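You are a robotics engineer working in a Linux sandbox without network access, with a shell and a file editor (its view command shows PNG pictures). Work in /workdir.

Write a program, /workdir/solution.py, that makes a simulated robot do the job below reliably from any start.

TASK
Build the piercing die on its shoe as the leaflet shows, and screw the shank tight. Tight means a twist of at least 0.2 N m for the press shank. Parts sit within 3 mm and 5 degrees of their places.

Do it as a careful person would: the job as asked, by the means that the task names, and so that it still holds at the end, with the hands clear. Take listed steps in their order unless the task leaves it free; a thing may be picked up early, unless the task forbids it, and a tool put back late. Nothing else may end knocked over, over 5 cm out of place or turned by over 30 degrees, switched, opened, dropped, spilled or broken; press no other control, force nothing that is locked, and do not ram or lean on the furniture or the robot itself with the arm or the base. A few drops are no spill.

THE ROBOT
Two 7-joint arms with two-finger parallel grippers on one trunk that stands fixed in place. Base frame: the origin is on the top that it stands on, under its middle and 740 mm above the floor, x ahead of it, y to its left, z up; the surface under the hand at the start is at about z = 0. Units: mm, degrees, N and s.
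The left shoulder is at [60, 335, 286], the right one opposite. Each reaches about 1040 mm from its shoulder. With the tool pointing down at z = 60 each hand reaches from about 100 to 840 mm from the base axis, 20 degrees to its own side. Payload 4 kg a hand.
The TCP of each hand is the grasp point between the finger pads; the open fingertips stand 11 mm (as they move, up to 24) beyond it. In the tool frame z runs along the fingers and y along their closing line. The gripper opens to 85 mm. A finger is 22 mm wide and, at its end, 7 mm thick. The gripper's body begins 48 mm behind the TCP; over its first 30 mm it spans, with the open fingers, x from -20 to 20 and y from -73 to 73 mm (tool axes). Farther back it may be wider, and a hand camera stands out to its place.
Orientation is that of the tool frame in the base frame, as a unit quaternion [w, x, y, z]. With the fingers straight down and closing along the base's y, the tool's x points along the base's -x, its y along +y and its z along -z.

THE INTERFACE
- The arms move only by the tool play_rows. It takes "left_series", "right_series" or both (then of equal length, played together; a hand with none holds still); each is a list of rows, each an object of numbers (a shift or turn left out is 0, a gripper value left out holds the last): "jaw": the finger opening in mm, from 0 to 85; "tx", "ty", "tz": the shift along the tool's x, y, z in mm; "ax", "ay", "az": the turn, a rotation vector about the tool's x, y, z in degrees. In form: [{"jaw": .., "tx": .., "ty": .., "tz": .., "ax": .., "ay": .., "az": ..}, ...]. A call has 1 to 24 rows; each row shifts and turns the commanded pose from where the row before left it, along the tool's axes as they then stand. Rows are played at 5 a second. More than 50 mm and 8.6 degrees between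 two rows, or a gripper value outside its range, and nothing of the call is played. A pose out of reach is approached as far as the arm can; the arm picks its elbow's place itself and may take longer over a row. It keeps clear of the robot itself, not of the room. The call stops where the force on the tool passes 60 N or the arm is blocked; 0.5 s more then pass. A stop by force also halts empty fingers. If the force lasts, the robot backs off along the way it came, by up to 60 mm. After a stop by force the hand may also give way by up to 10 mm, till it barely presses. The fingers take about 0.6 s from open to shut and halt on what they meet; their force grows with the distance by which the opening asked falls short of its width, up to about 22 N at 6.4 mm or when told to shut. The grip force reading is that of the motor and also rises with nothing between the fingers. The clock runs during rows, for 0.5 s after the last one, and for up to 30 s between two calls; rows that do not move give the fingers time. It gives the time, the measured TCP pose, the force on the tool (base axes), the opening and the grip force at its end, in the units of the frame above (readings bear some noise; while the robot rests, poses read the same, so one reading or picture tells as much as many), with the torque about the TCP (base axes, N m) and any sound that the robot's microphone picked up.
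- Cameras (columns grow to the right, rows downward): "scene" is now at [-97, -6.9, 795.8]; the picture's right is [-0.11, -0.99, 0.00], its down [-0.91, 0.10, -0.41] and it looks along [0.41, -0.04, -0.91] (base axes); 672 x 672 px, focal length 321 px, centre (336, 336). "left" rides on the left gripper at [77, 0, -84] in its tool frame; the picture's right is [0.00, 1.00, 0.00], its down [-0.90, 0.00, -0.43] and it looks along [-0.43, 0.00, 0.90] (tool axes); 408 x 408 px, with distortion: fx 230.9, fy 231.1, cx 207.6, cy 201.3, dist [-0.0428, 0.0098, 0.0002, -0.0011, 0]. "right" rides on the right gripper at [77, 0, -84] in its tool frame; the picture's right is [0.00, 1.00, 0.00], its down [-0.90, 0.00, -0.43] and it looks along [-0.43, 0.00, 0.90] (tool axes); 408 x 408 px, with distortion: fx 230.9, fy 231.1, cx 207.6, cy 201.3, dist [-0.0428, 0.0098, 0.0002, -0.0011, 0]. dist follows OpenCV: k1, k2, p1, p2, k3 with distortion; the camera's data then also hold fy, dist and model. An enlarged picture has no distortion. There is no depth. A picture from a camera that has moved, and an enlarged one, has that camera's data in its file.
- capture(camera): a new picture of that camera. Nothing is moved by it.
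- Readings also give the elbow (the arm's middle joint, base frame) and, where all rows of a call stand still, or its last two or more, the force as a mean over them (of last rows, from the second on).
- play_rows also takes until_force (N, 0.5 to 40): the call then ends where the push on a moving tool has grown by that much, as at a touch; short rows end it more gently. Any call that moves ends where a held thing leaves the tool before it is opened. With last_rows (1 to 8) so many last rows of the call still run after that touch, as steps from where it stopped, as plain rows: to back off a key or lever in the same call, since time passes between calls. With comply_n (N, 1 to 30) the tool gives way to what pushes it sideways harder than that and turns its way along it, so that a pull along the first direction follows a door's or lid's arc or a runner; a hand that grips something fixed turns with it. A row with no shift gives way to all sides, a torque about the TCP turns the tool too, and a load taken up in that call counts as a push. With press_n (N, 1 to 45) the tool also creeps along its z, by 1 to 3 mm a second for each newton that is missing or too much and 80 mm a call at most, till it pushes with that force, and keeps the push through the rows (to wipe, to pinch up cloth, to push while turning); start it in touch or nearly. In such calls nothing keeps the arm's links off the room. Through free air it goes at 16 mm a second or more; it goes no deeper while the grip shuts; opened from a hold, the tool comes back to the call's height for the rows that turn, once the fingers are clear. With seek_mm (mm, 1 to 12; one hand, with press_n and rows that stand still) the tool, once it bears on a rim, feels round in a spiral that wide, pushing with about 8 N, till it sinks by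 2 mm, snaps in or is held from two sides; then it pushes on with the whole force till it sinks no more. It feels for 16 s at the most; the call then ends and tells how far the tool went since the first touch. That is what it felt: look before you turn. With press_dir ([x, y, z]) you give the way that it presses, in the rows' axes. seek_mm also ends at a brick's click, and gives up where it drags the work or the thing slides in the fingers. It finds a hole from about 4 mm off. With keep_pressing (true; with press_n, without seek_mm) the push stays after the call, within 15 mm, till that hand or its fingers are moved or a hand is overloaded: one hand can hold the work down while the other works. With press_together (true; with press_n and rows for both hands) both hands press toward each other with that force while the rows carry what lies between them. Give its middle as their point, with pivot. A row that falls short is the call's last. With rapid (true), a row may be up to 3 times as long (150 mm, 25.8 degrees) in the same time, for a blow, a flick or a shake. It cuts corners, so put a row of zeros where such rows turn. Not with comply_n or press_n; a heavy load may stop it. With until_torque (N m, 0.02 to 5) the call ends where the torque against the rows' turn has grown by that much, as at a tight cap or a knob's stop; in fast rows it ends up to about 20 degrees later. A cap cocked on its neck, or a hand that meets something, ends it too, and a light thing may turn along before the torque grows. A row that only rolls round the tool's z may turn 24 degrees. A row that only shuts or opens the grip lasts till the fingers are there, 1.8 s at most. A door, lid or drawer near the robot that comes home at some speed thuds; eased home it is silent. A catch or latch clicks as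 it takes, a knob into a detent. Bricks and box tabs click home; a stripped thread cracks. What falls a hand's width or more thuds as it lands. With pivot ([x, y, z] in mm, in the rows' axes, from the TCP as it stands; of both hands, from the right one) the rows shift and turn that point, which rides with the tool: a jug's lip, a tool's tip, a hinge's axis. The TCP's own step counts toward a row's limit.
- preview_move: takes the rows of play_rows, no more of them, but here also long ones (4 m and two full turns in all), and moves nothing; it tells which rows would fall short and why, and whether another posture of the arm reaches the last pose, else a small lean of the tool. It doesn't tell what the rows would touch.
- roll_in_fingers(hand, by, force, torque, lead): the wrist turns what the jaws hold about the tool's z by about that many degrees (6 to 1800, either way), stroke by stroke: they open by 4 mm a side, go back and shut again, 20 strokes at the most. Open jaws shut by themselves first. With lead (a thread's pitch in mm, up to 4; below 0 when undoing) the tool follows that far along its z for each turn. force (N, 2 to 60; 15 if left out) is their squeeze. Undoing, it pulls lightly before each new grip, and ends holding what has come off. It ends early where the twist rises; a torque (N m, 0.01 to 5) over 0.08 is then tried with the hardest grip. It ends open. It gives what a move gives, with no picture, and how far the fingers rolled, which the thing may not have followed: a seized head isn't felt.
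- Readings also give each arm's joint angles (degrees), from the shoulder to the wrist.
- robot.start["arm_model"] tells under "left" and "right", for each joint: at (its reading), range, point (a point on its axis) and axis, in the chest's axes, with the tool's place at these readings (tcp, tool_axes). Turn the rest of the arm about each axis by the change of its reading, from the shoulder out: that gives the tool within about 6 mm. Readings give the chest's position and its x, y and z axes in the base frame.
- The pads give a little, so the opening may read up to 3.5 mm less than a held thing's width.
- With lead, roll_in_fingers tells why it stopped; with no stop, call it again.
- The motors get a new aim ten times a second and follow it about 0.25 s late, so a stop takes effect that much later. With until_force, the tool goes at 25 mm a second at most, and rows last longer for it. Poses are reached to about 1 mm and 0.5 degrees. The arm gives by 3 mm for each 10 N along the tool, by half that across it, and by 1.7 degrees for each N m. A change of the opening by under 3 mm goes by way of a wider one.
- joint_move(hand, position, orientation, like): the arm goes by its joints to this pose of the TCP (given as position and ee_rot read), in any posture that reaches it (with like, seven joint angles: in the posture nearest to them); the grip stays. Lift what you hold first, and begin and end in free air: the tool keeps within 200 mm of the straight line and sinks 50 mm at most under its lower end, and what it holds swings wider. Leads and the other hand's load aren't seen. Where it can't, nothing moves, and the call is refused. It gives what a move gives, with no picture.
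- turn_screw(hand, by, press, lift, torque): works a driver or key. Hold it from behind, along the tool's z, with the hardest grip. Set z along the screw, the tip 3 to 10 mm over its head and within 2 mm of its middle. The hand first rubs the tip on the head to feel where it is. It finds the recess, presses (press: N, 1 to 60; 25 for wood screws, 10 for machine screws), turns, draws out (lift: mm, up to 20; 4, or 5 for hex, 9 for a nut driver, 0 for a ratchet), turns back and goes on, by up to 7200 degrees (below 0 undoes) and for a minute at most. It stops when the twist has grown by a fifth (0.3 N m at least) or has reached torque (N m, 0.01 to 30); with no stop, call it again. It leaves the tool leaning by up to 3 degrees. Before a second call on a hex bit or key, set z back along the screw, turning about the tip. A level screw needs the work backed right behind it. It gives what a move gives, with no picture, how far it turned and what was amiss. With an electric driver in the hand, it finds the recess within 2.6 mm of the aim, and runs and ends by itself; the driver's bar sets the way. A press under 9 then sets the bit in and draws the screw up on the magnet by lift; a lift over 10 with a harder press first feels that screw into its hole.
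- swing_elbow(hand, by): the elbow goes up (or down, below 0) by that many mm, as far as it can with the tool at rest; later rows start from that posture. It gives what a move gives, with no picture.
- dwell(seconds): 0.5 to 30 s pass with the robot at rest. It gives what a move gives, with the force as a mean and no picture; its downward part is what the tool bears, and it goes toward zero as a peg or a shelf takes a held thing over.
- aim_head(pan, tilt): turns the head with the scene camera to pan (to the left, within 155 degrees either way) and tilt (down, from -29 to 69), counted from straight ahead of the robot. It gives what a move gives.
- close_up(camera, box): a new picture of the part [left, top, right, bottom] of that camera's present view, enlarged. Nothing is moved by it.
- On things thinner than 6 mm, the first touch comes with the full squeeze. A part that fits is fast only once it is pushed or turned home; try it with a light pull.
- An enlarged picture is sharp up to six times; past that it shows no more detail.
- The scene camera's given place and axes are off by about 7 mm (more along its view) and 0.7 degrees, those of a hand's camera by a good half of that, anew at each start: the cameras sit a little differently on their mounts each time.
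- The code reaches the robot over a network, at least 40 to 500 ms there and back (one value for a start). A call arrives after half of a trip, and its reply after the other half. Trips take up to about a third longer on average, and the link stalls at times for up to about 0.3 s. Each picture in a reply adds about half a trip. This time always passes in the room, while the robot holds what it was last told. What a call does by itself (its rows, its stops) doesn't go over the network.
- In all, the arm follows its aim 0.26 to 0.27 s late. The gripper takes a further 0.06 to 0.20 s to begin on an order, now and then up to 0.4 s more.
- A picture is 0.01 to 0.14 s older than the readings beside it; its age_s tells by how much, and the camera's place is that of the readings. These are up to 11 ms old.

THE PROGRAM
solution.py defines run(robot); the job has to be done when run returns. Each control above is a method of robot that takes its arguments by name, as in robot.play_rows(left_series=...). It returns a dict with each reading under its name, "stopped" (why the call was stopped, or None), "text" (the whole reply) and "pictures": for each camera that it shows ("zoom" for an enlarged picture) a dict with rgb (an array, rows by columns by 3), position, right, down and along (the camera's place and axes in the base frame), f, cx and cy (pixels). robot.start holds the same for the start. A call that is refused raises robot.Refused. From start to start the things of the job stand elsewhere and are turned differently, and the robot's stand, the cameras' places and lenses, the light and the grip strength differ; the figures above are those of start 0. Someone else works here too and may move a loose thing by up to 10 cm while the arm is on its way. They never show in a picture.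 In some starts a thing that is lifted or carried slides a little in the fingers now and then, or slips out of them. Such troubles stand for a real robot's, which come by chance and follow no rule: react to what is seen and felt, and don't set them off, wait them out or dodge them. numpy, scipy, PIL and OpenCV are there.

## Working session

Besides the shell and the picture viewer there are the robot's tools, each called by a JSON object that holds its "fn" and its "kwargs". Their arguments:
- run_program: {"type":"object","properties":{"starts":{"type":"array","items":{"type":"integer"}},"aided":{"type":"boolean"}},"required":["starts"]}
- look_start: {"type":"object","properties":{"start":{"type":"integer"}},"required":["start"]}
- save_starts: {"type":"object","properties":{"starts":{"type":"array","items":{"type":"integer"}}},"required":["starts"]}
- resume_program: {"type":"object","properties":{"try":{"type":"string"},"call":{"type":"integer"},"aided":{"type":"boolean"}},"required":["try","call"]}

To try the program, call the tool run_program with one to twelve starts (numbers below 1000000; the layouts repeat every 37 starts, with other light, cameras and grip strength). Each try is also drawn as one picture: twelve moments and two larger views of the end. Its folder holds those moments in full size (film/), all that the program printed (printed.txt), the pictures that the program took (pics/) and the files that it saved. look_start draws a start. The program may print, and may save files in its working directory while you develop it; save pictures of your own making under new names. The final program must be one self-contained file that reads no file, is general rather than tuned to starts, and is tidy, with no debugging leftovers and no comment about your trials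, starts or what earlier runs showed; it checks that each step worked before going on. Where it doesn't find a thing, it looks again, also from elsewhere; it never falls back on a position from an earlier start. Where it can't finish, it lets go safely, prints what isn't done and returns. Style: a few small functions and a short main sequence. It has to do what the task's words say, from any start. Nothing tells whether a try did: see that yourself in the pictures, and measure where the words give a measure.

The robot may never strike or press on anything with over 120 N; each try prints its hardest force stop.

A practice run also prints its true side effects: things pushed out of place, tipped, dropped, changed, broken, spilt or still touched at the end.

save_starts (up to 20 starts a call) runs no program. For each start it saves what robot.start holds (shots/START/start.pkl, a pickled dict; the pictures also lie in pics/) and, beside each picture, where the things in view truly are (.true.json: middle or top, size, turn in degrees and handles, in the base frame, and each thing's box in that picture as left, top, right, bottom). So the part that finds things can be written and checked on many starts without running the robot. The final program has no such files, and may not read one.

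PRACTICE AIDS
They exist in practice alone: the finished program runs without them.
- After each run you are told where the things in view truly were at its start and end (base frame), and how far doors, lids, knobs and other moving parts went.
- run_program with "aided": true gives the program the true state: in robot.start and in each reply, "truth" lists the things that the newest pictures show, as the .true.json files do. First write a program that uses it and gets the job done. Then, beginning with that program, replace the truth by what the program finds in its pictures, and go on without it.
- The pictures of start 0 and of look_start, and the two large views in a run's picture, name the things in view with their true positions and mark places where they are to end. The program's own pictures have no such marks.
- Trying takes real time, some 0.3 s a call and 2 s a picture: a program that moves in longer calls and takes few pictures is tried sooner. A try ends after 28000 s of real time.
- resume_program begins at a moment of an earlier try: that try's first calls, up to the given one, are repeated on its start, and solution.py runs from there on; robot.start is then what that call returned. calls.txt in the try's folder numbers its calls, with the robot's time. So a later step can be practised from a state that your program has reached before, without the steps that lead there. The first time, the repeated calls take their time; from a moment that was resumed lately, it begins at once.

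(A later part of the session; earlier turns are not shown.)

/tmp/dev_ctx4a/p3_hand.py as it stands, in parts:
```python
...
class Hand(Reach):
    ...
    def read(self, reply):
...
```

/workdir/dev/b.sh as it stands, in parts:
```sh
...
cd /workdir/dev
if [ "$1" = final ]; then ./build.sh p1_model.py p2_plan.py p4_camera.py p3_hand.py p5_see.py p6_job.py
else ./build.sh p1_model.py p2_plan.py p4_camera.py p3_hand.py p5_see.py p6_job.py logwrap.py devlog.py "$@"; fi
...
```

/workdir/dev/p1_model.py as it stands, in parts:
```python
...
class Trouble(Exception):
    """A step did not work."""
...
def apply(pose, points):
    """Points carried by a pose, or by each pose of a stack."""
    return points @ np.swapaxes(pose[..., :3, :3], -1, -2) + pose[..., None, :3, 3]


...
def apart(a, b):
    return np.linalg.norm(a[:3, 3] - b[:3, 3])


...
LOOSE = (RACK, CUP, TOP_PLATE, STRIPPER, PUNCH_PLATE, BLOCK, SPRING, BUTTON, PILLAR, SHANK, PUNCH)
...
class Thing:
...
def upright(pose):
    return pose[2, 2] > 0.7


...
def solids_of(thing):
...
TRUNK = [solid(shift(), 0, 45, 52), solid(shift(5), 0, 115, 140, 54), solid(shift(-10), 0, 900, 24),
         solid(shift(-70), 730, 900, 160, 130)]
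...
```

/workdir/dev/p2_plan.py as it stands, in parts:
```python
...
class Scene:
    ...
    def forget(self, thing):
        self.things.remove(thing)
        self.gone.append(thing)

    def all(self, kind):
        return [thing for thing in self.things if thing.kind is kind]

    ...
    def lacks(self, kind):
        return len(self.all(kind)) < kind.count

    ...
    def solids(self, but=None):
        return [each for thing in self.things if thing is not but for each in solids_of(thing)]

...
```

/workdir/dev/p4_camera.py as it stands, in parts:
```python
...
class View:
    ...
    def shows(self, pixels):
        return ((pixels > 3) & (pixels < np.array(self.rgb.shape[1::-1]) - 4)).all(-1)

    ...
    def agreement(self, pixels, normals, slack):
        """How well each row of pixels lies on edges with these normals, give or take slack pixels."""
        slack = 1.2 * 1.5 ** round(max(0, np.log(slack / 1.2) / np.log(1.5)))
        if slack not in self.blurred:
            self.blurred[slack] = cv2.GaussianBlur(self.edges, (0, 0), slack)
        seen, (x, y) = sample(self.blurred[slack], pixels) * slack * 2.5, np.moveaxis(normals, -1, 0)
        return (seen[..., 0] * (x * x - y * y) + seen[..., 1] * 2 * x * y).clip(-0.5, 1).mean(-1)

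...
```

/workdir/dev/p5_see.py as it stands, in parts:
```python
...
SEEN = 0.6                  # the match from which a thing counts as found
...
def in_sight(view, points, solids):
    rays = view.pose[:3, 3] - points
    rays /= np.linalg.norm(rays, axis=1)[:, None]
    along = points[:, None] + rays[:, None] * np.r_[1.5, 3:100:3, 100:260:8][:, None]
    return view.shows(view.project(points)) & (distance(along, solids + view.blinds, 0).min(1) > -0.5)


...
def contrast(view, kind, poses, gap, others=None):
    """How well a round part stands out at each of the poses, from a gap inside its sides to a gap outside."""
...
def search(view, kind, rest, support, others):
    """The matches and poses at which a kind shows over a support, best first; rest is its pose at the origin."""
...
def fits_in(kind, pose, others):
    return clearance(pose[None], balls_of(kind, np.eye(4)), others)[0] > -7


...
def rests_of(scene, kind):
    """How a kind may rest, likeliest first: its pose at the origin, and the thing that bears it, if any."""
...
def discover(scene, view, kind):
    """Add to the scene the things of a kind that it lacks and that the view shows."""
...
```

```bash
cd /workdir; cat dev/p5_see.py
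```

```text
# ---------------------------------------------------------------- fitting shapes to pictures

SEEN = 0.6                  # the match from which a thing counts as found


@cache
def lines_of(kind):
    """Points and tangents along a shape's edges; a round shape is taken as seen from its +x."""
    def line(a, b, count):
        return np.c_[np.linspace(a, b, count), np.tile(np.subtract(b, a) / np.linalg.norm(np.subtract(b, a)), (count, 1))]

    lines = []
    for x, z, radius in kind.rings:
        angles = np.linspace(0, 2 * np.pi, 32 if kind.round else 16, endpoint=False)
        cos, sin = np.cos(angles), np.sin(angles)
        lines.append(np.c_[x + radius * cos, radius * sin, z + 0 * cos, -sin, cos, 0 * cos])
    for bottom, top, *size in kind.sections:
        for side in (1, -1):
            if kind.round:
                y = side * size[0]
                lines.append(line((0, y, bottom + 1.5), (0, y, top - 1.5), min(16, int((top - bottom - 2) / 2.5))))
            else:
                x, y = np.array(size) / 2 - 0.5
                for z, count in ((top, 16), (bottom, 4)):
                    lines.append(line((9 - x, side * y, z), (x - 9, side * y, z), count))
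                    lines.append(line((side * x, 9 - y, z), (side * x, y - 9, z), count * 3 // 4))
    return np.vstack(lines)


@cache
def spots_of(kind):
    """Points on a shape that show its colour."""
    bottom, top, *size = kind.sections[-1]
    if kind.round:
        angles = np.arange(10) * np.pi / 5
        return np.c_[0.7 * size[0] * np.cos(angles), 0.7 * size[0] * np.sin(angles), top - np.arange(10) % 2 * 3 - 1]
    return np.array([(x * (size[0] / 2 - 6), y * (size[1] / 2 - 7), top) for x in np.linspace(-1, 1, 7) for y in (1, -1)])


def facing(kind, poses, eye):
    """The poses, with a round shape turned about its own axis so that its +x faces the eye."""
    if not kind.round:
        return poses
    toward = ((eye - poses[:, :3, 3])[:, None] @ poses[:, :3, :3])[:, 0]
    turned = poses.copy()
    turned[:, :3, :3] = poses[:, :3, :3] @ Rotation.from_euler("z", np.arctan2(toward[:, 1], toward[:, 0])).as_matrix()
    return turned


def in_sight(view, points, solids):
    rays = view.pose[:3, 3] - points
    rays /= np.linalg.norm(rays, axis=1)[:, None]
    along = points[:, None] + rays[:, None] * np.r_[1.5, 3:100:3, 100:260:8][:, None]
    return view.shows(view.project(points)) & (distance(along, solids + view.blinds, 0).min(1) > -0.5)


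def outline(view, kind, pose, others=()):
    """Points on the edges that a view shows of a thing, and points a little further along these edges."""
    pose, lines = facing(kind, pose[None], view.pose[:3, 3])[0], lines_of(kind)
    points, further = apply(pose, lines[:, :3]), apply(pose, lines[:, :3] + lines[:, 3:] / 5)
    seen = in_sight(view, points, solids_of(Thing(kind, pose)) + list(others))
    return points[seen], further[seen]


def traced(view, points, further):
    """Pixels and normals of an outline."""
    pixels = view.project(points)
    along = view.project(further) - pixels
    return pixels, along[..., ::-1] * [1, -1] / (np.linalg.norm(along, axis=-1, keepdims=True) + 1e-6)


def tint(view, kind, poses, colour=None):
    """How much of a kind's colour, or of another, the view shows where it would be at each of the poses."""
    return view.shade(colour or kind.colour, apply(poses, spots_of(kind))).mean(1)


def contrast(view, kind, poses, gap, others=None):
    """How well a round part stands out at each of the poses, from a gap inside its sides to a gap outside."""
    poses = facing(kind, poses, view.pose[:3, 3])
    sides = [(radius, z) for bottom, top, radius in kind.sections if top - bottom > 4
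             for z in np.linspace(bottom + 2, top - 2, 3 + (top - bottom) // 20)]
    inner, outer = (apply(poses, np.array([(0, side * (radius + step), z) for radius, z in sides for side in (1, -1)]))
                    for step in (-gap, gap))
    steps = np.maximum(view.shade("wood", outer) - view.shade("wood", inner),
                       view.shade(kind.colour, inner) - view.shade(kind.colour, outer))
    seen = np.ones(len(sides)) if others is None else in_sight(view, outer[0], list(others)).reshape(-1, 2).all(1)
    return steps.reshape(len(poses), -1, 2).min(2).clip(0) @ seen / max(3, seen.sum())


def match(view, kind, pose, others=()):
    """How well a view bears out that a thing is at a pose, from 0 to 1; None if it cannot tell."""
    points, further = outline(view, kind, pose, others)
    if len(points) < 28:
        return None
    pixels, normals = traced(view, points, further)
    spots = apply(pose, spots_of(kind))
    spots = spots[in_sight(view, spots, list(others))]
    colour = view.shade(kind.colour, spots).mean() if len(spots) else 1
    scale = view.scale(pose[:3, 3])
    shape = view.agreement(pixels, normals, 0.45 * scale) if upright(pose) else contrast(view, kind, pose[None], 1 + 1.5 / scale, others)[0]
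    return shape * min(1, 0.3 + colour)


def fit(view, kind, pose, spread, others=(), axes=np.eye(3)):
    """The pose near by at which a shape fits a view best. Spread tells how far it may be shifted
    along, and turned about, each of the axes. Random trials get close; least squares do the rest."""
    frame, spread, dice = shift(*(pose @ shift(z=kind.height * 0.8))[:3, 3]), np.array(spread, float), np.random.default_rng(0)
    frame[:3, :3] = axes
    change, scale = np.zeros(6), view.scale(frame[:3, 3])

    def moved(six):
        return frame @ nudge(six) @ inv(frame)

    for share, reach in ((1, 0), (0.35, 0), (0.1, 0), (0, 3.5), (0, 2.5), (0, 2)):
        points, further = outline(view, kind, moved(change) @ pose, others)
        if len(points) < 12:
            break
        pixels, normals = traced(view, points, further)
        slopes = np.stack([view.project(apply(moved(step), points)) - pixels for step in np.eye(6) / 10], -1) * 10
        if share:
            trials = dice.uniform(-share, share, (1500, 6)) * spread
            shifts = np.einsum("pak,tk->tpa", slopes, trials)
            scores = view.agreement(pixels + shifts, normals, shifts.std() / 7 + 0.3 * scale)
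            change += trials[np.argmax(scores - 0.03 * (((change + trials) / (spread + 1e-6)) ** 2).sum(1))]
        else:
            offsets, trust = view.offsets(pixels, normals, reach)
            across = np.einsum("pak,pa->pk", slopes, normals) * spread
            weights = trust / (1 + (2.5 * offsets / reach) ** 2) * 20 / len(points) / (0.3 + 0.15 * scale) ** 2
            change += spread * np.linalg.solve(across.T * weights @ across + 9 * np.eye(6),
                                               across.T * weights @ offsets - 9 * change / (spread + 1e-6))
    return moved(change) @ pose


def fit_fallen(view, kind, pose, reach, others):
    """The pose near by at which a part that lies on its side stands out best."""
    dice = np.random.default_rng(0)
    for share in (1, 0.5, 0.25, 0.12):
        middle = shift(*(pose @ shift(z=kind.height / 2))[:3, 3])
        changes = dice.uniform(-share, share, (300, 3)) * (reach, reach, 100 * (reach + 2) / kind.height)
        trials = np.array([pose] + [middle @ shift(x, y) @ turn(z=angle) @ inv(middle) @ pose for x, y, angle in changes])
        pose = trials[np.argmax(contrast(view, kind, trials, 0.8 + share * reach / 4, others))]
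    return pose


def refit(view, kind, pose, reach, others):
    """The match and the pose of a thing that rests on a level face, if it is known to about that many mm."""
    if upright(pose):
        pose = fit(view, kind, pose, (reach, reach, 0, 0, 0, 0 if kind.round else min(15, 4 + reach / 2)), others)
    else:
        pose = fit_fallen(view, kind, pose, reach, others)
    return match(view, kind, pose, others) or 0, pose


def in_seat(view, kind, seat, others):
    """How well a view bears out that a part sits in a seat; the higher it seems to stand, the less."""
    pose = fit(view, kind, seat, (1, 1, 12, 0.3, 0.3, 0.5), others)
    return (match(view, kind, pose, others) or 0) * ramp(abs(pose[2, 3] - seat[2, 3]), 4, 2)


def search(view, kind, rest, support, others):
    """The matches and poses at which a kind shows over a support, best first; rest is its pose at the origin."""
    step, top = 3 if kind.round else 6, apply(rest, spots_of(kind)).mean(0)
    grid = points_on(support, step)
    grid = grid[view.shows(view.project(grid + [0, 0, top[2]]))]
    if not len(grid):
        return []
    scale = view.scale(np.median(grid, 0))
    grid = grid[view.shade(kind.colour, grid + [0, 0, top[2]], 4 * scale) > 0.3]
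    if not upright(rest):
        grid = grid[view.shade(kind.colour, grid + [0, 0, top[2]], 22 * scale) < 0.55]
    grid = grid[distance(grid + [0, 0, top[2]], others, 3) > 2]
    angles = range(0, 180, 5) if not kind.round else [0] if upright(rest) else range(0, 360, int(400 / kind.height))
    poses, scores, found = [np.zeros((0, 4, 4))], [[]], []
    for angle, first in product(angles, range(0, len(grid), 4000)):
        trials = np.tile(turn(z=angle) @ shift(-top[0], -top[1]) @ rest, (len(grid[first:first + 4000]), 1, 1))
        trials[:, :3, 3] += grid[first:first + 4000]
        trials = trials[tint(view, kind, trials) > 0.5]
        if len(trials):
            poses.append(trials)
            shape = rough_match(view, kind, trials, 0.45 * step * scale) if upright(rest) else contrast(view, kind, trials, 3)
            scores.append(shape * (0.5 + tint(view, kind, trials) / 2))
    poses, scores = np.vstack(poses), np.concatenate(scores)
    while len(found) < 8 and len(poses) and scores.max() > 0.12:
        pose = poses[np.argmax(scores)]
        keep = np.linalg.norm(poses[:, :3, 3] - pose[:3, 3], axis=1) > 3 * step
        poses, scores = poses[keep], scores[keep]
        if fits_in(kind, pose, others):
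            found.append(refit(view, kind, pose, step, others))
    return sorted(found, key=lambda each: -each[0])


def fits_in(kind, pose, others):
    return clearance(pose[None], balls_of(kind, np.eye(4)), others)[0] > -7


def rough_match(view, kind, poses, slack):
    """A quick measure of how well a shape fits at each of many poses."""
    poses, lines = facing(kind, poses, view.pose[:3, 3]), lines_of(kind)
    lines = lines[(lines[:, 2] > kind.height - 1) | (lines[:, 0] >= 0) & kind.round][::2]
    pixels, normals = traced(view, apply(poses, lines[:, :3]), apply(poses, lines[:, :3] + lines[:, 3:] / 5))
    return view.agreement(pixels, normals, slack)


def calibrate(shoe, views):
    """Find how the cameras really sit, and where the shoe really is, from their views of it."""
    cameras, sightings = list(views), []
    for index, camera in enumerate(cameras):
        for view in views[camera]:
            pose = fit(view, SHOE, shoe.pose, (25, 25, 0, 0, 0, 3))
            pose = fit(view, SHOE, pose, (4, 4, 9, 1, 1, 1))
            if (match(view, SHOE, pose) or 1) > 0.4:
                points, further = outline(view, SHOE, pose)
                pixels, normals = traced(view, points, further)
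                offsets, trust = view.offsets(pixels, normals, 2.5)
                sightings.append((index, view, apply(inv(pose), points), pixels + offsets[:, None] * normals,
                                  normals * trust[:, None] / view.scale(pose[:3, 3])))
    doubt = np.ravel([(7, 7, 12, 0.7, 0.7, 0.7) if camera.name == "scene" else (4, 4, 6, 0.4, 0.4, 0.4) for camera in cameras])

    def placed(values):
        return shift(*values[:2]) @ shoe.pose @ turn(z=values[2])

    def misses(values):
        fixes = [nudge(six) for six in values[3:].reshape(-1, 6)]
        return np.concatenate([((view.project(apply(placed(values), points), view.given @ fixes[index]) - pixels)
                                * normals).sum(1) for index, view, points, pixels, normals in sightings]
                              + [0.3 * values[3:] / doubt])

    values = least_squares(misses, least_squares(misses, np.zeros(3 + len(doubt))).x, loss="soft_l1", f_scale=0.3).x
    shoe.pose = placed(values)
    for camera, six in zip(cameras, values[3:].reshape(-1, 6)):
        camera.fix = nudge(six)


# ---------------------------------------------------------------- keeping track of the things

def bench_in(view):
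    """The bench top as a box: the largest patch of wood that a view shows."""
    wood = cv2.erode((view.colours["wood"] > 0.5).astype(np.uint8), np.ones((3, 3)))
    count, labels, sizes, _ = cv2.connectedComponentsWithStats(wood)
    if count < 2:
        raise Trouble("the bench is not in view")
    grid = points_on(solid(shift(500), 0, 0, 1600, 1800), 10)
    patch = sample(np.float32(labels == 1 + np.argmax(sizes[1:, cv2.CC_STAT_AREA])), view.project(grid) / 2) > 0.5
    middle, size, angle = cv2.minAreaRect(grid[patch, :2].astype(np.float32))
    return solid(shift(*middle) @ turn(z=angle), -200, 0, *size)


def leaflet_in(view, shoe):
    """The pose of the leaflet, which leans on its stand at one of the shoe's long sides."""
    poses = np.array([shoe @ turn(z=angle) @ shift(y=135) @ turn(x=LEAFLET_LEAN) @ shift(y=148) for angle in (0, 180)])
    wood = view.shade("wood", apply(poses, points_on(solid(shift(), 0, 0, 340, 200), 20)))
    return fit(view, LEAFLET, poses[np.argmin(wood.mean(1))], (70, 40, 0, 0, 0, 5), axes=shoe[:3, :3])


def rests_of(scene, kind):
    """How a kind may rest, likeliest first: its pose at the origin, and the thing that bears it, if any."""
    yield (shift(z=PILLAR_IN_RACK), next(iter(scene.all(RACK)), None)) if kind is PILLAR else (shift(), None)
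    if kind.width and any(thing.kind is kind for thing in scene.gone):
        rests = [kind.on_its_side, shift()] if kind.lying else [shift()]
        yield from ((rest, None) for rest in rests[:2 if kind is PILLAR else -1])
        for thing in [thing for thing in scene.things if upright(thing.pose) and not thing.kind.round]:
            yield from ((shift(z=thing.pose[2, 3] + thing.kind.height) @ rest, thing) for rest in rests)


def discover(scene, view, kind):
    """Add to the scene the things of a kind that it lacks and that the view shows."""
    for rest, bearer in rests_of(scene, kind):
        if not scene.lacks(kind):
            return
        support = solids_of(bearer)[0] if bearer else scene.bench
        for score, pose in search(view, kind, rest, support, scene.solids(but=bearer) + TRUNK):
            score -= 0.1 * sum(thing.kind is kind and apart(thing.pose, pose) < 15 for thing in scene.gone)
            if score > SEEN and scene.lacks(kind) and fits_in(kind, pose, scene.solids(but=bearer)):
                scene.things.append(Thing(kind, pose))


def review(scene, view):
    """Bring what is known of the loose things into line with a view."""
    for thing in [thing for thing in scene.things if thing.kind in LOOSE and not thing.seated]:
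        others = scene.solids(but=thing)
        if match(view, thing.kind, thing.pose, others) is not None:
            score, pose = refit(view, thing.kind, thing.pose, 12, others)
            if score > SEEN - 0.1:
                thing.pose = pose
            elif tint(view, thing.kind, thing.pose[None], "wood")[0] > 0.3:
                scene.forget(thing)
    for kind in LOOSE:
        discover(scene, view, kind)
```

```bash
cd /workdir; cat dev/p6_job.py
```

```text
# ---------------------------------------------------------------- looking round

class Cell:
    """The robot at its bench. The hand that is at work comes first; the other one is parked."""

    def __init__(self, robot):
        self.robot, self.scene = robot, Scene()
        self.hands = [Hand(robot, name, self.scene) for name in ("left", "right")]
        self.head = Camera(robot, "scene")

    def use(self, hand):
        if hand is not self.hands[0]:
            self.hands[0].park()
            self.hands.reverse()
        return hand


def park_at_start(cell):
    """Park both arms before the room is known: they stay within the space that they have."""
    for hand in cell.hands:
        tools, links = forward(hand.shoulder, hand.joints[None])
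        points = np.vstack([links[0], tools[0, :3, 3]])
        side = max(410, (points[:, 1] * hand.side).max() + 60)
        hand.park(TRUNK + hand.other_arm[:1] + [solid(shift(), -200, 220, 5000, 5000),
                                                solid(shift(y=hand.side * (side + 530)), 0, 2000, 5000, 1000),
                                                solid(shift(points[:, 0].max() + 650), 0, 2000, 1000, 5000)])


def find_shoe(cell):
    """Map the bench, the shoe and the leaflet with the head camera; return the view that showed them."""
    scene = cell.scene
    for pan, tilt in ((0, 56), (15, 60), (-15, 52)):
        cell.robot.aim_head(pan=pan, tilt=tilt)
        whole, sharp = cell.head.mosaic()
        scene.bench = bench_in(whole)
        for score, pose in search(sharp, SHOE, shift(), scene.bench, TRUNK):
            if score > SEEN - 0.1:
                scene.things += [Thing(SHOE, pose), Thing(LEAFLET, leaflet_in(whole, pose))]
                return sharp
    raise Trouble("the shoe is nowhere to be seen")


def views_of_shoe(hand):
    """Pictures of the bare shoe, taken over either end of it with the wrist rolled three ways."""
    shoe, views = hand.scene.shoe, []
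    for roll, end, back in ((-90, 70, 150), (0, -70, 190), (0, 70, 150), (90, -70, 150)):
        vantage = hand.vantage((shoe @ shift(end, 0, SHOE.height))[:3, 3], back, roll)
        if vantage.cost < np.inf:
            hand.travel(vantage.joints, vantage.tool)
            views += [hand.look(SHOE, shoe, 25)] + [hand.look(BUTTON, shoe @ shift(x, 0, 15), 50) for x in (55, -55)]
    return views


def get_ready(cell):
    park_at_start(cell)
    views = {cell.head: [find_shoe(cell)]}
    for hand in list(cell.hands):
        views[hand.camera] = views_of_shoe(cell.use(hand))
    calibrate(cell.scene.all(SHOE)[0], views)


def views_of_bench(cell):
    """The head's view of the bench, then the hands' views, first of where the head sees least of it."""
    cell.hands[0].park()
    whole, sharp = cell.head.mosaic()
    yield sharp
    points = points_on(cell.scene.bench, 160, 140)
    for point in points[np.argsort(whole.shade("wood", points, 15))]:
        for hand in cell.hands:
            vantage = hand.vantage(point, 230)
            if vantage.cost < np.inf:
                cell.use(hand).travel(vantage.joints, vantage.tool)
                yield hand.look(CUP, shift(*point), 90)
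                break


def find(cell, kind, seat):
    """Look till all the parts of a kind are known; one that slipped may have fallen into the seat."""
    scene = cell.scene
    for view in views_of_bench(cell):
        if scene.gone and in_seat(view, kind, seat, scene.solids()) > SEEN:
            scene.things.append(Thing(kind, seat, seated=True))
        review(scene, view)
        if not scene.lacks(kind):
            return


def locate(hand, part, reach):
    """Measure a part's place, which is known to about that many mm, from close by."""
    view, others = hand.look(part.kind, part.pose, reach + 4), hand.scene.solids(but=part)
    if match(view, part.kind, part.pose, others) is not None:
        score, part.pose = refit(view, part.kind, part.pose, reach, others)
        if score < SEEN - 0.2:
            hand.scene.forget(part)
            raise Trouble(f"the {part.kind.name} is not where it was")


def measure_grip(hand):
    """Measure how the held part sits in the fingers: it may have sunk or, in a shaky grip, turned."""
    kind, pose, across = hand.part.kind, hand.pose @ hand.grip, hand.pose[:3, 1]
    sway, pitch = (4, 9) if hand.shaky else (0.6, 0.3 if kind.round else 1.5)
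    view = hand.look(kind, pose, 12)
    pose = fit(view, kind, pose, (sway, 0.5, 12, 0.3, pitch, 0.5), axes=np.c_[np.cross(across, (0, 0, 1)), across, (0, 0, 1)])
    seen = (match(view, kind, pose) or 0) > 0.2
    if seen:
        hand.grip = inv(hand.pose) @ pose
    return seen


# ---------------------------------------------------------------- handling a part

def approach(cell, seat, parts):
    """Bring a hand over one of the parts, look at it and its neighbours, and return the plan for it."""
    best = decide(cell.hands, sorted(parts, key=lambda part: apart(part.pose, seat)), seat)
    for _ in range(4):
        hand, part = cell.use(best.arm), best.part
        hand.jaws(best.pick.jaw)
        hand.travel(best.pick.joints, best.pick.hover)
        review(cell.scene, hand.look(part.kind, part.pose, 90))
        if part not in cell.scene.things:
            raise Trouble(f"the {part.kind.name} is not where it was")
        locate(hand, part, 12)
        best = decide(cell.hands, [part], seat)
        if best.arm is hand and np.abs(best.pick.joints - hand.joints).max() < 20:
            if abs(hand.opening - best.pick.jaw) > 4:
                hand.jaws(best.pick.jaw)
            hand.go(best.pick.hover)
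            return best
    raise Trouble(f"no steady plan was found for the {part.kind.name}")


def grasp(hand, part, pick):
    """Go down to a part from the hover, grip it and lift it."""
    grip = inv(pick.tool) @ part.pose
    hand.go(shift(z=45) @ pick.tool)
    locate(hand, part, 8)
    tool = part.pose @ inv(grip)
    if apart(tool, pick.tool) > 6:
        raise Trouble(f"the {part.kind.name} has moved")
    hand.go(shift(z=part.kind.height - part.kind.grip + part.kind.pinch + 5) @ tool)
    hand.go(tool, step=6, until_force=6)
    hand.settle(tool)
    locate(hand, part, 4)
    if apart(part.pose @ inv(grip), tool) > 3.5:
        raise Trouble(f"the {part.kind.name} has moved")
    hand.jaws(0)
    if abs(hand.opening - part.kind.width) > 5:
        hand.jaws(pick.jaw)
        raise Trouble(f"the jaws missed the {part.kind.name}")
    hand.part, hand.grip, hand.shaky = part, inv(hand.pose) @ part.pose, not upright(part.pose)
    hand.grip[1, 3] = 0
    hand.go(shift(z=30) @ hand.pose, step=10)
    hand.go(shift(z=pick.hover[2, 3] - hand.pose[2, 3]) @ hand.pose, step=25)
    if not measure_grip(hand) and not part.kind.round:
        raise Trouble(f"the {part.kind.name} hangs askew in the fingers")


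def aim(hand, goal):
    """The tool pose at which the held part is let go at its goal, with the hand turned as it is."""
    tools = releases(hand.part.kind, goal, hand.grip)
    return tools[np.argmin(np.abs(tools - hand.pose)[:, :3, :3].sum((1, 2)))]


def pressing(hand, force):
    """The options of a call in which the tool pushes straight down."""
    return {"press_n": force, "press_dir": (-hand.pose[2, :3]).tolist()}


def put(hand, goal, depth):
    """Carry the held part over its goal, ease it down by depth, and let go."""
    part = hand.part
    place = hand.place(part, hand.grip, goal)
    if place.cost == np.inf:
        raise Trouble(f"the hand cannot set the {part.kind.name} down as it holds it")
    hand.travel(place.joints, place.hover)
    for _ in range(3):
        entry = goal[2, 3] + depth - (aim(hand, goal) @ hand.grip)[2, 3]
        hand.go(shift(z=max(0, entry) + 22) @ aim(hand, goal), step=30)
        measure_grip(hand)
        tool = aim(hand, goal)
        hand.go(shift(z=max(0, entry) + 6) @ tool, step=10)
        hand.settle(shift(z=max(0, entry) + 6) @ tool)
        hand.glide(shift(z=-1) @ tool, step=5, until_force=7)
        if hand.pose[2, 3] > tool[2, 3] + 3 and depth:
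            hand.play([{}, {}], seek_mm=3, **pressing(hand, 10))
        if hand.pose[2, 3] < tool[2, 3] + max(5, entry - 12):
            break
        hand.lift(entry + 10 + tool[2, 3] - hand.pose[2, 3], 8)
        hand.shaky = True
    else:
        raise Trouble(f"the {part.kind.name} does not go in")
    part.pose, hand.part = goal, None
    hand.jaws(place.jaw)
    hand.go(shift(z=50) @ hand.pose, step=20)


def push_home(hand, part):
    """Push on a part's top with the fingertips, and tell how much too high it stands."""
    top = part.pose[2, 3] + part.kind.height
    hand.jaws(part.kind.width - 8)
    hand.lift(top - 7 - lowest_finger(hand.pose, hand.opening), 4, until_force=6)
    proud = lowest_finger(hand.pose, hand.opening) - top
    hand.lift(30)
    return proud


def confirm(hand, part):
    """Make sure that the part under the hand sits in its seat: by sight or, in doubt, by touch."""
    kind, scene = part.kind, hand.scene
    view = hand.look(kind, part.pose, 15)
    proud = 0 if in_seat(view, kind, part.pose, scene.solids(but=part)) > SEEN - 0.15 else push_home(hand, part)
    if proud < -4 or tint(view, kind, part.pose[None])[0] < 0.15:
        scene.forget(part)
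        raise Trouble(f"the {kind.name} is not in its seat")
    if proud > 2.5:
        part.pose = shift(z=proud) @ part.pose
        raise Trouble(f"the {kind.name} stands too high")
    part.seated = True


def drag(hand, best):
    """Press closed fingertips on a flat part, or into a hole of it, and draw it along."""
    hand.go(shift(z=6) @ best.pick.tool)
    hand.settle(shift(z=3) @ best.pick.tool)
    if hand.glide(shift(z=-best.part.kind.height - 3) @ best.pick.tool, step=3, until_force=5):
        raise Trouble(f"the fingertips missed the {best.part.kind.name}")
    hand.play([{}, {}], **pressing(hand, 8))
    hand.glide(shift(*best.way) @ hand.pose, step=7, **pressing(hand, 8))
    best.part.pose = best.goal


def clear_away(hand):
    """Set down whatever the hand holds, and lift the hand."""
    hand.rise(CARRY - 10)
    for spot in free_spots(hand.scene, hand.part) if hand.part else ():
        if hand.place(hand.part, hand.grip, spot).cost < np.inf:
            put(hand, spot, 0)
            hand.rise(CARRY - 10)
            return


# ---------------------------------------------------------------- the job

# The leaflet's steps: the part, x and z of its foot in the shoe's frame, and how far it slides in.
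STEPS = ((BLOCK, 0, 25, 29), (BUTTON, 20, 25, 16), (BUTTON, -20, 25, 16), (STRIPPER, 0, 41, 13),
         (PILLAR, 78, 5, 20), (PILLAR, -78, 5, 20), (SPRING, 78, 30, 97), (SPRING, -78, 30, 97),
         (PUNCH_PLATE, 0, 80, 47), (PUNCH, 20, 49, 47), (PUNCH, -20, 49, 47), (TOP_PLATE, 0, 96, 31),
         (SHANK, 0, 96, 16))
TWIST, TIGHT = 0.35, 0.23   # N m to which the shank is rolled, and N m from which it counts as tight
PITCH, THREAD = 1.5, 10     # the lead of its thread, and how far it screws in


def advance(cell, kind, seat, depth):
    """Bring a part of this kind into the seat, or else nearer to it."""
    best = approach(cell, seat, cell.scene.loose(kind))
    if best.way is not None:
        drag(best.arm, best)
        return
    grasp(best.arm, best.part, best.pick)
    put(best.arm, best.goal, depth if best.goal is seat else 0)
    if best.goal is seat:
        confirm(best.arm, best.part)


def mount(cell, kind, seat, depth):
    """Seat a part of this kind, taking up the work again after each mishap."""
    scene = cell.scene
    for _ in range(12):
        if any(part.seated and part.pose is seat for part in scene.all(kind)):
            return
        try:
            clear_away(cell.hands[0])
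            if scene.lacks(kind) and (scene.gone or not scene.loose(kind)):
                find(cell, kind, seat)
            if scene.loose(kind):
                advance(cell, kind, seat, depth)
        except Trouble as trouble:
            print(f"Trying again: {trouble}.")
    raise Trouble(f"the {kind.name} could not be seated")


def twist_of(reply):
    """The twist at which rolling has stopped; 0 if it has not."""
    why = reply["stopped"] or ""
    told = re.search(r"([\d.]+) N m", why)
    return float(told[1]) if told else TWIST * ("rose to the torque asked" in why)


def tighten(cell):
    """Grip the shank from straight above and roll it home; check its twist and its height."""
    shank = cell.scene.all(SHANK)[0]
    cell.hands[0].rise(CARRY + 30)
    pick, hand = min(((hand.pick(shank, shank.pose, 0), hand) for hand in cell.hands), key=lambda each: each[0].cost)
    if pick.cost == np.inf:
        raise Trouble("no hand can get over the shank")
    cell.use(hand).jaws(pick.jaw)
    hand.travel(pick.joints, shift(z=20) @ pick.hover)
    hand.go(pick.tool, step=6, until_force=6)
    hand.settle(pick.tool)
    rolls = (hand.read(cell.robot.roll_in_fingers(hand=hand.name, by=1800, torque=TWIST, lead=PITCH)) for _ in range(8))
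    tight = any(twist_of(reply) > TIGHT for reply in rolls)
    hand.go(shift(z=50) @ hand.pose, step=20)
    if not tight:
        raise Trouble("the shank does not get tight")
    shank.pose = shift(z=-THREAD) @ shank.pose
    confirm(hand, shank)


def run(robot):
    cell, steps = Cell(robot), list(STEPS)
    try:
        get_ready(cell)
        while steps:
            kind, x, z, depth = steps[0]
            mount(cell, kind, cell.scene.shoe @ shift(x, 0, z), depth)
            steps.pop(0)
        tighten(cell)
        print("The die is built and its shank is tight.")
    except (Trouble, robot.Refused) as trouble:
        print(f"Stopped: {trouble}. Not done:", ", ".join([step[0].name for step in steps] + ["tightening the shank"]))
    with suppress(Trouble, robot.Refused):
        clear_away(cell.hands[0])
        cell.hands[0].rise(CARRY + 50)
```

```bash
cd /workdir; cat dev/devlog.py dev/logwrap.py dev/e8.py; echo ------; cat /tmp/d13.py; echo -----; cat dev/vt.py; ls runs | tail -30
```

```text
# ---- dev instrumentation (prints only; never feeds the truth back)
def _truth(): return _R.truth or []
def _near(kind, pose):
    c = (pose @ shift(z=kind.height / 2))[:3, 3]; ts = [t for t in _truth() if t['name'] == kind.name]
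    if not ts: return None, None
    t = min(ts, key=lambda t: np.linalg.norm(t['centre'] - c)); return c - t['centre'], t
def _state(hand): return dict(hand=hand.name, tool=hand.pose.copy(), jaw=hand.opening, fix=hand.camera.fix.copy(), things=[(t.kind.name, t.pose.copy(), t.seated) for t in hand.scene.things])
def _wrap(name, before=None, after=None):
    f = globals()[name]
    def g(*a, **k):
        x = before(*a, **k) if before else None
        r = f(*a, **k)
        if after: after(x, r, *a, **k)
        return r
    globals()[name] = g
def _tag(t, **k): _R.tag = dict(tag=t, **k)
def _six(p): return np.r_[p[:3, 3], rotvec(p)]
_M = [0]
_wrap('match', None, lambda x, r, *a, **k: _M.__setitem__(0, -1 if r is None else round(float(r), 2)))
_wrap('find_shoe', lambda c: _tag('survey'), lambda x, r, c: _tag('shoe'))
_wrap('get_ready', None, lambda x, r, c: P('ready shoe', c.scene.shoe[:2, 3], 'yaw %.1f' % heading(c.scene.shoe), *[_six(k.fix) for k in (c.head, c.hands[0].camera, c.hands[1].camera)], 'clock', _R.last['clock']))
_wrap('find', lambda c, k, s: (P('FIND', k.name, 'call', _R.n), _tag('find', fix=c.head.fix.copy(), bench=c.scene.bench, things=[(t.kind.name, t.pose.copy(), t.seated) for t in c.scene.things], gone=[(t.kind.name, t.pose.copy()) for t in c.scene.gone])),
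      lambda x, r, c, k, s: P('  found; lacks', [k.name for k in LOOSE if c.scene.lacks(k)], 'call', _R.n, 'clock', _R.last['clock']))
def _rev(x, r, scene, view):
    for t in x:
        if t not in scene.things: P('   GONE', t.kind.name, t.pose[:3, 3], 'err', _near(t.kind, t.pose)[0], 'call', _R.n)
    for t in scene.things:
        e, tr = _near(t.kind, t.pose)
        if t not in x and len(x) > 2: P('   NEW', t.kind.name, t.pose[:3, 3], 'up' if upright(t.pose) else 'lying %.0f' % heading(t.pose), 'err', e, tr and tr['tilt'], 'call', _R.n)
        elif e is not None and t.kind in LOOSE and np.linalg.norm(e) > 5 and not t.seated and (t, round(e[0] / 3)) not in _SAID: _SAID.add((t, round(e[0] / 3))); P('   OFF', t.kind.name, t.pose[:3, 3], e, 'call', _R.n)
_SAID = set()
_wrap('review', lambda s, v: list(s.things), _rev)
def _dec(x, b, arms, parts, seat):
    t = b.pick.tool; s = 'plan %s %s c%.0f %s lean %.0f %s' % (b.part.kind.name, b.arm.name[0], b.cost, t[:3, 3].round(), np.degrees(np.arccos(-t[2, 2].clip(-1, 1))) * np.sign(t[2, 0]), 'DRAG %s' % b.way[:2].round() if b.way is not None else '' if b.goal is seat else 'STAGE %s' % b.goal[:3, 3].round())
    _tag('hover', part=b.part.kind.name, at=b.part.pose.copy(), **_state(b.arm)); _PL[0] = s
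_PL = ['']
_wrap('decide', None, _dec)
_wrap('approach', None, lambda x, r, *a: P(_PL[0], 'call', _R.n))
def _loc(x, r, hand, part, reach):
    e, t = _near(part.kind, part.pose)
    if _M[0] < .6 or e is not None and np.abs(e).max() > 1.6: P('   locate', reach, part.kind.name, 'm', _M[0], 'err', e, 'call', _R.n)
_wrap('locate', lambda h, p, reach: _tag('last' if reach < 5 else 'low' if reach < 10 else 'hover', part=p.kind.name, at=p.pose.copy(), **_state(h)), _loc)
def _held(x, r, hand):
    now = hand.pose @ hand.grip; e, t = _near(hand.part.kind, now); d = now[:3, 3] - x[:3, 3]; tilt = np.degrees(np.arccos(now[2, 2].clip(-1, 1)))
    if _M[0] < .25 or hand.shaky or abs(d[2]) > 3.5 or e is not None and (np.abs(e[:2]).max() > 1.6 or abs(e[2]) > 3 or abs(t['tilt'] - tilt) > 1.6): P('   held', 'm', _M[0], 'moved', d, 'tilt %.1f' % tilt, 'err', e, t and t['tilt'], 'call', _R.n)
_wrap('measure_grip', lambda h: (_tag('held', part=h.part.kind.name, at=h.pose @ h.grip, **_state(h)), h.pose @ h.grip)[1], _held)
def _conf(x, r, hand, part):
    e, t = _near(part.kind, part.pose)
    if _M[0] < .5 or e is not None and (np.abs(e).max() > 1.2 or t['tilt'] > 1): P('   seated m', _M[0], 'err', e, t and t['tilt'], 'call', _R.n)
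_wrap('confirm', lambda h, p: _tag('seated', part=p.kind.name, at=p.pose.copy(), **_state(h)), _conf)
_wrap('push_home', None, lambda x, r, h, p: P('   pushed', p.kind.name, '%.1f' % r))
def _drg(x, r, hand, best):
    if _truth(): hand.look(best.part.kind, best.part.pose, 30); e, t = _near(best.part.kind, best.part.pose); P('   dragged err', e, 'yaw', round(heading(best.part.pose)), t and t['yaw'], 'force', hand.force)
_wrap('drag', None, _drg)
_print = print
def print(*a, **k):
    if 'file' in k: return _print(*a, **k)
    P('>>', *a, 'call', _R.n, 'clock', _R.last['clock'], *([t['centre'] + [t['tilt']] for t in _truth() if t['name'] in a[0]][:2] if 'slip' in a[0] else []))
    if not a[0].startswith('Trying'): _print(*a)
_run = run
def run(robot):
    global _R
    _R = Logged(robot)
    try: _run(_R)
    except Exception:
        import traceback; P(traceback.format_exc()); _print('CRASH')
    finally: save_log()


# ---- dev logging
import pickle as _pk, time as _tm
np.set_printoptions(suppress=True, precision=1, linewidth=220)
_OUT = open('out.txt', 'w'); LOG = []
def P(*a): print(*a, file=_OUT, flush=True)
class Logged:
    def __init__(s, robot): s._r = robot; s.start = robot.start; s.Refused = robot.Refused; s.n = 0; s.truth = robot.start.get('truth'); s.last = robot.start; s.tag = None
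    def __getattr__(s, name):
        f = getattr(s._r, name)
        def call(**k):
            try: r = f(**k)
            except s.Refused as e:
                P('   REFUSED', name, str(e)[:150], {a: np.round(b, 0) if isinstance(b, list) and a != 'orientation' and 'series' not in a else '' for a, b in k.items()}); LOG.append((name, k, None, s.tag)); raise
            s.n += 1
            if 'left_position' in r: s.last = r
            if 'truth' in r: s.truth = r['truth']
            q = dict(r); q['pictures'] = {c: {**p, 'rgb': cv2.imencode('.png', p['rgb'][..., ::-1])[1].tobytes()} for c, p in r.get('pictures', {}).items()}
            LOG.append((name, k, q, s.tag))
            if r.get('stopped') and not ('until_force' in k and 'as was asked' in r['stopped']): P('   stop', s.n, name, r['stopped'][:110])
            if 'seek_mm' in k: P('   seek', s.n, [l[:150] for l in r['text'].split('\n') if not l.startswith(('left', 'right', 'chest', 'head', 'clock'))])
            for l in r['text'].split('\n'):
                if any(w in l.lower() for w in ('sound', 'heard', 'microphone')): P('   SOUND', s.n, name, l[:150])
            if name == 'joint_move':
                d = np.array(r[k['hand'] + '_joint angles']) - k['like']
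                if np.abs(d).max() > 12: P('   posture off', s.n, np.round(k['like']), np.round(d))
            return r
        return call
def save_log(): _pk.dump(LOG, open('log.pkl', 'wb'))


# ---- practice experiment: how do dropped parts land?
def _job(robot):
    cell = Cell(robot); scene = cell.scene
    get_ready(cell); find(cell, PUNCH, scene.shoe)
    parts = [t for k in (PILLAR, SHANK, PUNCH, BUTTON, SPRING, STRIPPER, BLOCK, PUNCH_PLATE, TOP_PLATE) for t in scene.all(k)]
    for i, part in enumerate(parts):
        try:
            cell.hands[0].rise(CARRY)
            if part not in scene.things: continue
            best = plan(cell.hands, part, part.pose, 22)
            if not best.arm: continue
            hand = cell.use(best.arm); hand.jaws(best.pick.jaw); hand.travel(best.pick.joints, best.pick.hover)
            locate(hand, part, 12); best = plan([hand], part, part.pose, 30); hand.go(best.pick.hover); at = part.pose.copy()
            grasp(hand, part, best.pick)
            if i % 2: hand.lift(-50)
            hand.part = None; hand.play([{'jaw': part.kind.width + 8}, {}, {}, {}]); cell.robot.dwell(seconds=3); scene.forget(part)
            if i % 2: hand.lift(50)
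            hand.jaws(70); _tag('dropped', part=part.kind.name, at=at, **_state(hand)); hand.look(part.kind, at, 150)
            P('DROP', part.kind.name, at[:3, 3], 110 if i % 2 else 160, [(t['centre'], t['tilt']) for t in _truth() if t['name'] == part.kind.name])
        except Trouble as e: P('skip', part.kind.name, e); cell.hands[0].part = None; cell.hands[0].jaws(70)
    cell.hands[0].rise(CARRY); cell.hands[0].park(); _tag('end', fix=cell.head.fix.copy(), bench=scene.bench, things=[(t.kind.name, t.pose.copy(), t.seated) for t in scene.things]); cell.head.mosaic(); cell.robot.capture(camera='scene')
    for t in list(_truth()):
        if t['tilt'] > 20 and t['name'] != 'leaflet' and t['centre'][2] > -20:
            for hand in cell.hands:
                v = hand.vantage(np.array(t['centre'], float), 160)
                if v.cost < np.inf:
                    cell.use(hand).travel(v.joints, v.tool); _tag('near', true=t, **_state(hand))
                    for m in (90, 45): hand.look(BUTTON, shift(*t['centre']), m)
                    break
_run = _job
------
exec(open('/workdir/dev/vt.py').read())
K={k.name:k for k in LOOSE+(SHOE,LEAFLET)}; ims=[]
def crop(v,c,kind,p):
    im=draw(v,kind,p) if p is not None else v.rgb; R=int(max(kind.height*.7,25)*v.scale(c)); x,y=v.project(c).astype(int)
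    return cv2.resize(cv2.copyMakeBorder(im,R,R,R,R,0)[y:y+2*R,x:x+2*R],(200,200),interpolation=cv2.INTER_CUBIC)
for s in map(int,sys.argv[1:]):
    L=[e for e in load(f'016_start{s}') if e[2]]
    E=[e for e in L if e[3] and e[3]['tag']=='end' and e[2]['pictures']]; tag=E[0][3]; T=E[-1][2]['truth']
    c=Camera(Replay([pic(e[2]) for e in E[:7]]),'scene'); c.fix=tag['fix']; head=c.mosaic()[1]
    base=[Thing(K[n],p) for n,p,_ in tag['things'] if K[n] in(SHOE,LEAFLET,RACK,CUP)]+[true_thing(t) for t in T if t['tilt']<5 and K[t['name']].width]
    sc=Scene(); sc.things=base; sc.bench=tag['bench']
    N=[e for e in L if e[3] and e[3]['tag']=='near' and e[0]=='close_up']
    for i in range(0,len(N),2):
        t=N[i][3]['true']; kind=K[t['name']]; cen=np.array(t['centre']); out=[]
        if t['tilt']>170: continue
        for v in [head]+[View(pic(e[2]),e[3]['fix'],finger_solids(e[3]['tool'],e[3]['jaw'])) for e in N[i:i+2]]:
            t0=time.time(); f=[(m,p) for m,p in search(v,kind,kind.on_its_side,sc.bench,sc.solids()+TRUNK) if fits_in(kind,p,sc.solids())]; dt=time.time()-t0
            cs=[(p@shift(z=kind.height/2))[:3,3] for m,p in f]; allc=[np.array(a['centre']) for a in T if a['name']==kind.name and a['tilt']>20]
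            good=[(m,p,q) for (m,p),q in zip(f,cs) if np.linalg.norm(q-cen)<15]; bad=[m for (m,p),q in zip(f,cs) if min(np.linalg.norm(q-a) for a in allc)>=15]
            fl=[m for m,p,q in good if p[:3,2]@good[0][1][:3,2]<0]
            out.append(('%.2f %s h%.0f flip %.2f'%(good[0][0],(good[0][2]-cen)[:2],heading(good[0][1]),max(fl+[0])) if good else 'NONE')+' bad %.2f %.0fs'%(max(bad+[0]),dt))
            if len(out)!=2: ims.append(crop(v,cen,kind,good[0][1] if good else None))
        print(s,kind.name,'|',' | '.join(out),flush=True)
mont(ims,6,'/tmp/m.png',200)
-----
import time,sys
for f in ('p1_model','p2_plan','p4_camera','p5_see','truth','logs'): exec(open(f'/workdir/dev/{f}.py').read())
np.set_printoptions(suppress=True,precision=1,linewidth=200)
class Replay:
    def __init__(s,pics): s.p=list(pics); s.start={'pictures':{'scene':s.p[0]}}
    def capture(s,camera): return {'pictures':{camera:s.p.pop(0)}}
    def close_up(s,camera,box): return {'pictures':{'zoom':s.p.pop(0)}}
def survey_views(L):
    P=[pic(r) for n,k,r,t in L if t and t['tag']=='survey' and r and r['pictures']][:7]
    return Camera(Replay(P),'scene').mosaic()
def start_truth(d):
    import json,re
    return json.load(open(f"/workdir/shots/{int(re.search(r'start(\d+)',d)[1])%37}/pics/000_scene.true.json"))['things']
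def draw(view,kind,pose,im=None,col=(0,255,0),others=()):
    im=view.rgb.clip(0,255).astype(np.uint8).copy() if im is None else im
    for p in view.project(outline(view,kind,pose,others)[0]): cv2.circle(im,tuple((p*16).round().astype(int).tolist()),16,col,-1,cv2.LINE_AA,4)
    return im
class Cam:
    def __init__(s,n): s.name=n; s.fix=np.eye(4)
def tool_of(r,h):
    w,x,y,z=r[h+'_ee_rot']; p=shift(*r[h+'_position']); p[:3,:3]=Rotation.from_quat([x,y,z,w]).as_matrix(); return p
def calib(d,L):
    T=start_truth(d); ts=true_shoe(T); whole,v=survey_views(L)
    shoe=Thing(SHOE,fit(v,SHOE,ts.pose,(20,20,0,0,0,3))); cams={n:Cam(n) for n in('left','right','scene')}; views={cams['scene']:[v]}
    for n,k,r,t in L:
        if r and 'left_position' in r: last=r
        if t and t['tag']=='shoe' and n=='close_up':
            h=k['camera']; views.setdefault(cams[h],[]).append(View(pic(r),np.eye(4),finger_solids(tool_of(last,h),last[h+'_opening'])))
    calibrate(shoe,views); return shoe,ts,cams,(0,0),v
def six(p): return np.r_[p[:3,3],rotvec(p)]
011_start2
011_start6
012_start0
012_start12
012_start2
012_start6
014_start0
014_start12
014_start14
014_start19
014_start6
014_start7
015_start37
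015_start39
015_start41
015_start43
015_start44
015_start45
015_start48
015_start49
015_start50
015_start51
015_start54
015_start56
016_start37
016_start41
016_start43
016_start45
016_start49
016_start56
```

View /workdir/start0/pics/000_scene.png

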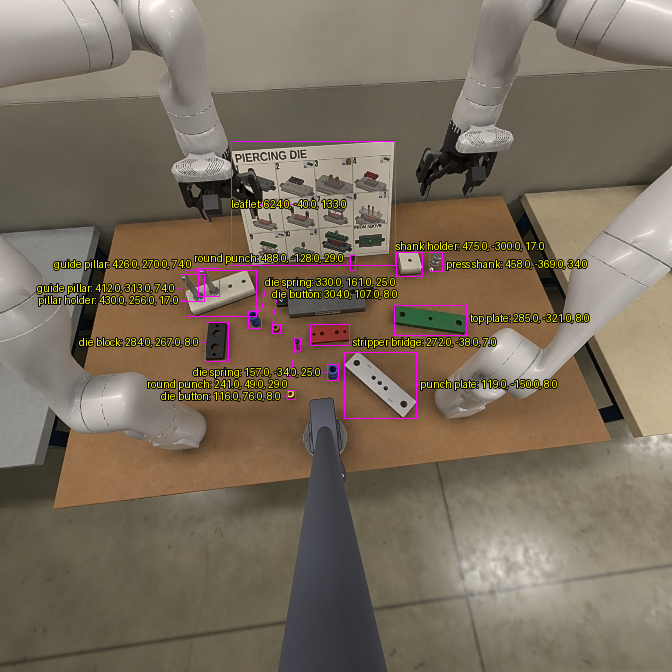

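```bash
cd /workdir/dev && cp -r /workdir/dev /tmp/dev_bak5 && python3 - <<'E'
import re
s=open('p5_see.py').read()
s=s.replace("""    sides = [(radius, z) for bottom, top, radius in kind.sections if top - bottom > 4
             for z in np.linspace(bottom + 2, top - 2, 3 + (top - bottom) // 20)]
""","""    sides = [(radius, z) for bottom, top, radius in kind.sections if top - bottom > 4
             for z in np.linspace(bottom + 2, top - 2, 5)]
""")
s=s.replace("""    shape = view.agreement(pixels, normals, 0.45 * scale) if upright(pose) else contrast(view, kind, pose[None], 1 + 1.5 / scale, others)[0]
    return shape * min(1, 0.3 + colour)
""","""    shape = view.agreement(pixels, normals, 0.45 * scale)
    if not upright(pose):
        shape = contrast(view, kind, pose[None], 1 + 1.5 / scale, others)[0] ** 2 * (0.85 + 0.25 * shape)
    return shape * min(1, 0.3 + colour)
""")
s=s.replace("""        if fits_in(kind, pose, others):
            found.append""","""        axis = apply(pose, np.linspace((0, 0, 0), (0, 0, kind.height), 7))
        if fits_in(kind, pose, others) and (upright(pose) or in_sight(view, axis, others).all()):
            found.append""")
a=s.index("def discover"); b=s.index("def review")
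s=s[:a]+'''def discover(scene, view, kind):
    """Add to the scene the things of a kind that it lacks and that the view shows."""
    found = []
    for rest, bearer in rests_of(scene, kind):
        support = solids_of(bearer)[0] if bearer else scene.bench
        for score, pose in search(view, kind, rest, support, scene.solids(but=bearer) + TRUNK):
            let_downs = sum(thing.kind is kind and np.abs(thing.pose - pose)[2, 2] < 0.5 and apart(thing.pose, pose) < 15
                            for thing in scene.gone)
            found.append((score - 0.1 * let_downs, pose, bearer))
    for score, pose, bearer in sorted(found, key=lambda each: -each[0]):
        if score > SEEN and scene.lacks(kind) and fits_in(kind, pose, scene.solids(but=bearer)):
            scene.things.append(Thing(kind, pose))


'''+s[b:]
s=s.replace("""    for kind in LOOSE:
        discover(scene, view, kind)""","""    for kind in filter(scene.lacks, LOOSE):
        discover(scene, view, kind)""")
open('p5_see.py','w').write(s)
s=open('p2_plan.py').read()
s=s.replace("""            return best
    raise Trouble(f"no hand can get at""","""            return best
    for part in parts:
        arms[0].scene.forget(part)      # so that it is looked for anew
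    raise Trouble(f"no hand can get at""")
open('p2_plan.py','w').write(s)
E
export OMP_NUM_THREADS=1; time python3 /tmp/d13.py 37 41 43 45 49
```

```text
37 round punch | NONE bad 0.33 2s | NONE bad 0.47 1s | 0.05 [-4.9 -0.1] h18 flip 0.00 bad 0.22 1s
37 die spring | 0.93 [ 0.8 -0.4] h51 flip 0.92 bad 0.34 1s | 0.89 [-1.1  1.1] h-129 flip 0.87 bad 0.49 1s | 1.00 [-0.1 -1.4] h-129 flip 0.99 bad 0.33 1s
37 round punch | 0.87 [-0.1 -0. ] h35 flip 0.48 bad 0.33 2s | 0.82 [-0.4 -0.4] h35 flip 0.56 bad 0.28 1s | 0.92 [-0.7 -0.8] h35 flip 0.00 bad 0.45 1s
41 die spring | 0.82 [1.2 0.3] h80 flip 0.71 bad 0.16 1s | 0.78 [0.7 1.6] h-104 flip 0.70 bad 0.27 1s | 0.98 [-0.1 -1.1] h-102 flip 0.92 bad 0.30 1s
43 round punch | 0.89 [-0.7 -1.3] h-40 flip 0.41 bad 0.25 2s | 0.83 [ 0.3 -1.3] h-41 flip 0.43 bad 0.36 1s | 0.91 [-0.5 -0.8] h-40 flip 0.16 bad 0.26 1s
43 press shank | 0.65 [3.4 0.2] h21 flip 0.00 bad 0.15 3s | 0.78 [-1.1 -0.7] h22 flip 0.00 bad 0.25 2s | 0.82 [-0.4 -0.3] h22 flip 0.00 bad 0.09 1s
45 guide pillar | 0.83 [ 0.5 -1.9] h62 flip 0.35 bad 0.00 12s | 0.81 [-0.4 -0.9] h62 flip 0.79 bad 0.19 4s | 0.90 [-0.2 -0.3] h62 flip 0.81 bad 0.21 2s
45 die spring | 0.93 [ 2.9 -0.6] h176 flip 0.92 bad 0.59 1s | 0.93 [0.5 0.9] h-2 flip 0.80 bad 0.31 1s | 0.90 [-0.1 -0.6] h178 flip 0.81 bad 0.33 1s
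45 guide pillar | 0.77 [ 1.  -0.1] h167 flip 0.31 bad 0.00 13s | 0.88 [ 0.8 -0.3] h167 flip 0.28 bad 0.12 4s | 0.72 [-0.  -0.2] h167 flip 0.34 bad 0.04 3s
45 die button | 0.69 [-2.8 -0. ] h22 flip 0.69 bad 0.00 1s | 0.67 [ 0.4 -0.8] h-3 flip 0.62 bad 0.00 1s | 0.73 [ 0.1 -0.9] h-0 flip 0.66 bad 0.00 1s
45 round punch | 0.87 [-1.  1.] h-114 flip 0.52 bad 0.21 3s | 0.86 [0.7 0.4] h-114 flip 0.59 bad 0.24 2s | 0.91 [ 0.4 -0.2] h-114 flip 0.19 bad 0.19 1s
49 die button | 0.71 [0.1 0.2] h-107 flip 0.70 bad 0.00 1s | 0.73 [-0.4 -1. ] h75 flip 0.69 bad 0.00 1s | 0.95 [-0.2 -0.6] h76 flip 0.93 bad 0.00 1s
49 round punch | 0.87 [ 1.3 -0.4] h-89 flip 0.00 bad 0.26 3s | 0.88 [-0.1 -1.1] h-90 flip 0.00 bad 0.27 1s | 0.93 [-0.1 -1.1] h-91 flip 0.00 bad 0.30 1s
real	1m23.152s
user	1m22.272s
sys	0m1.142s
```

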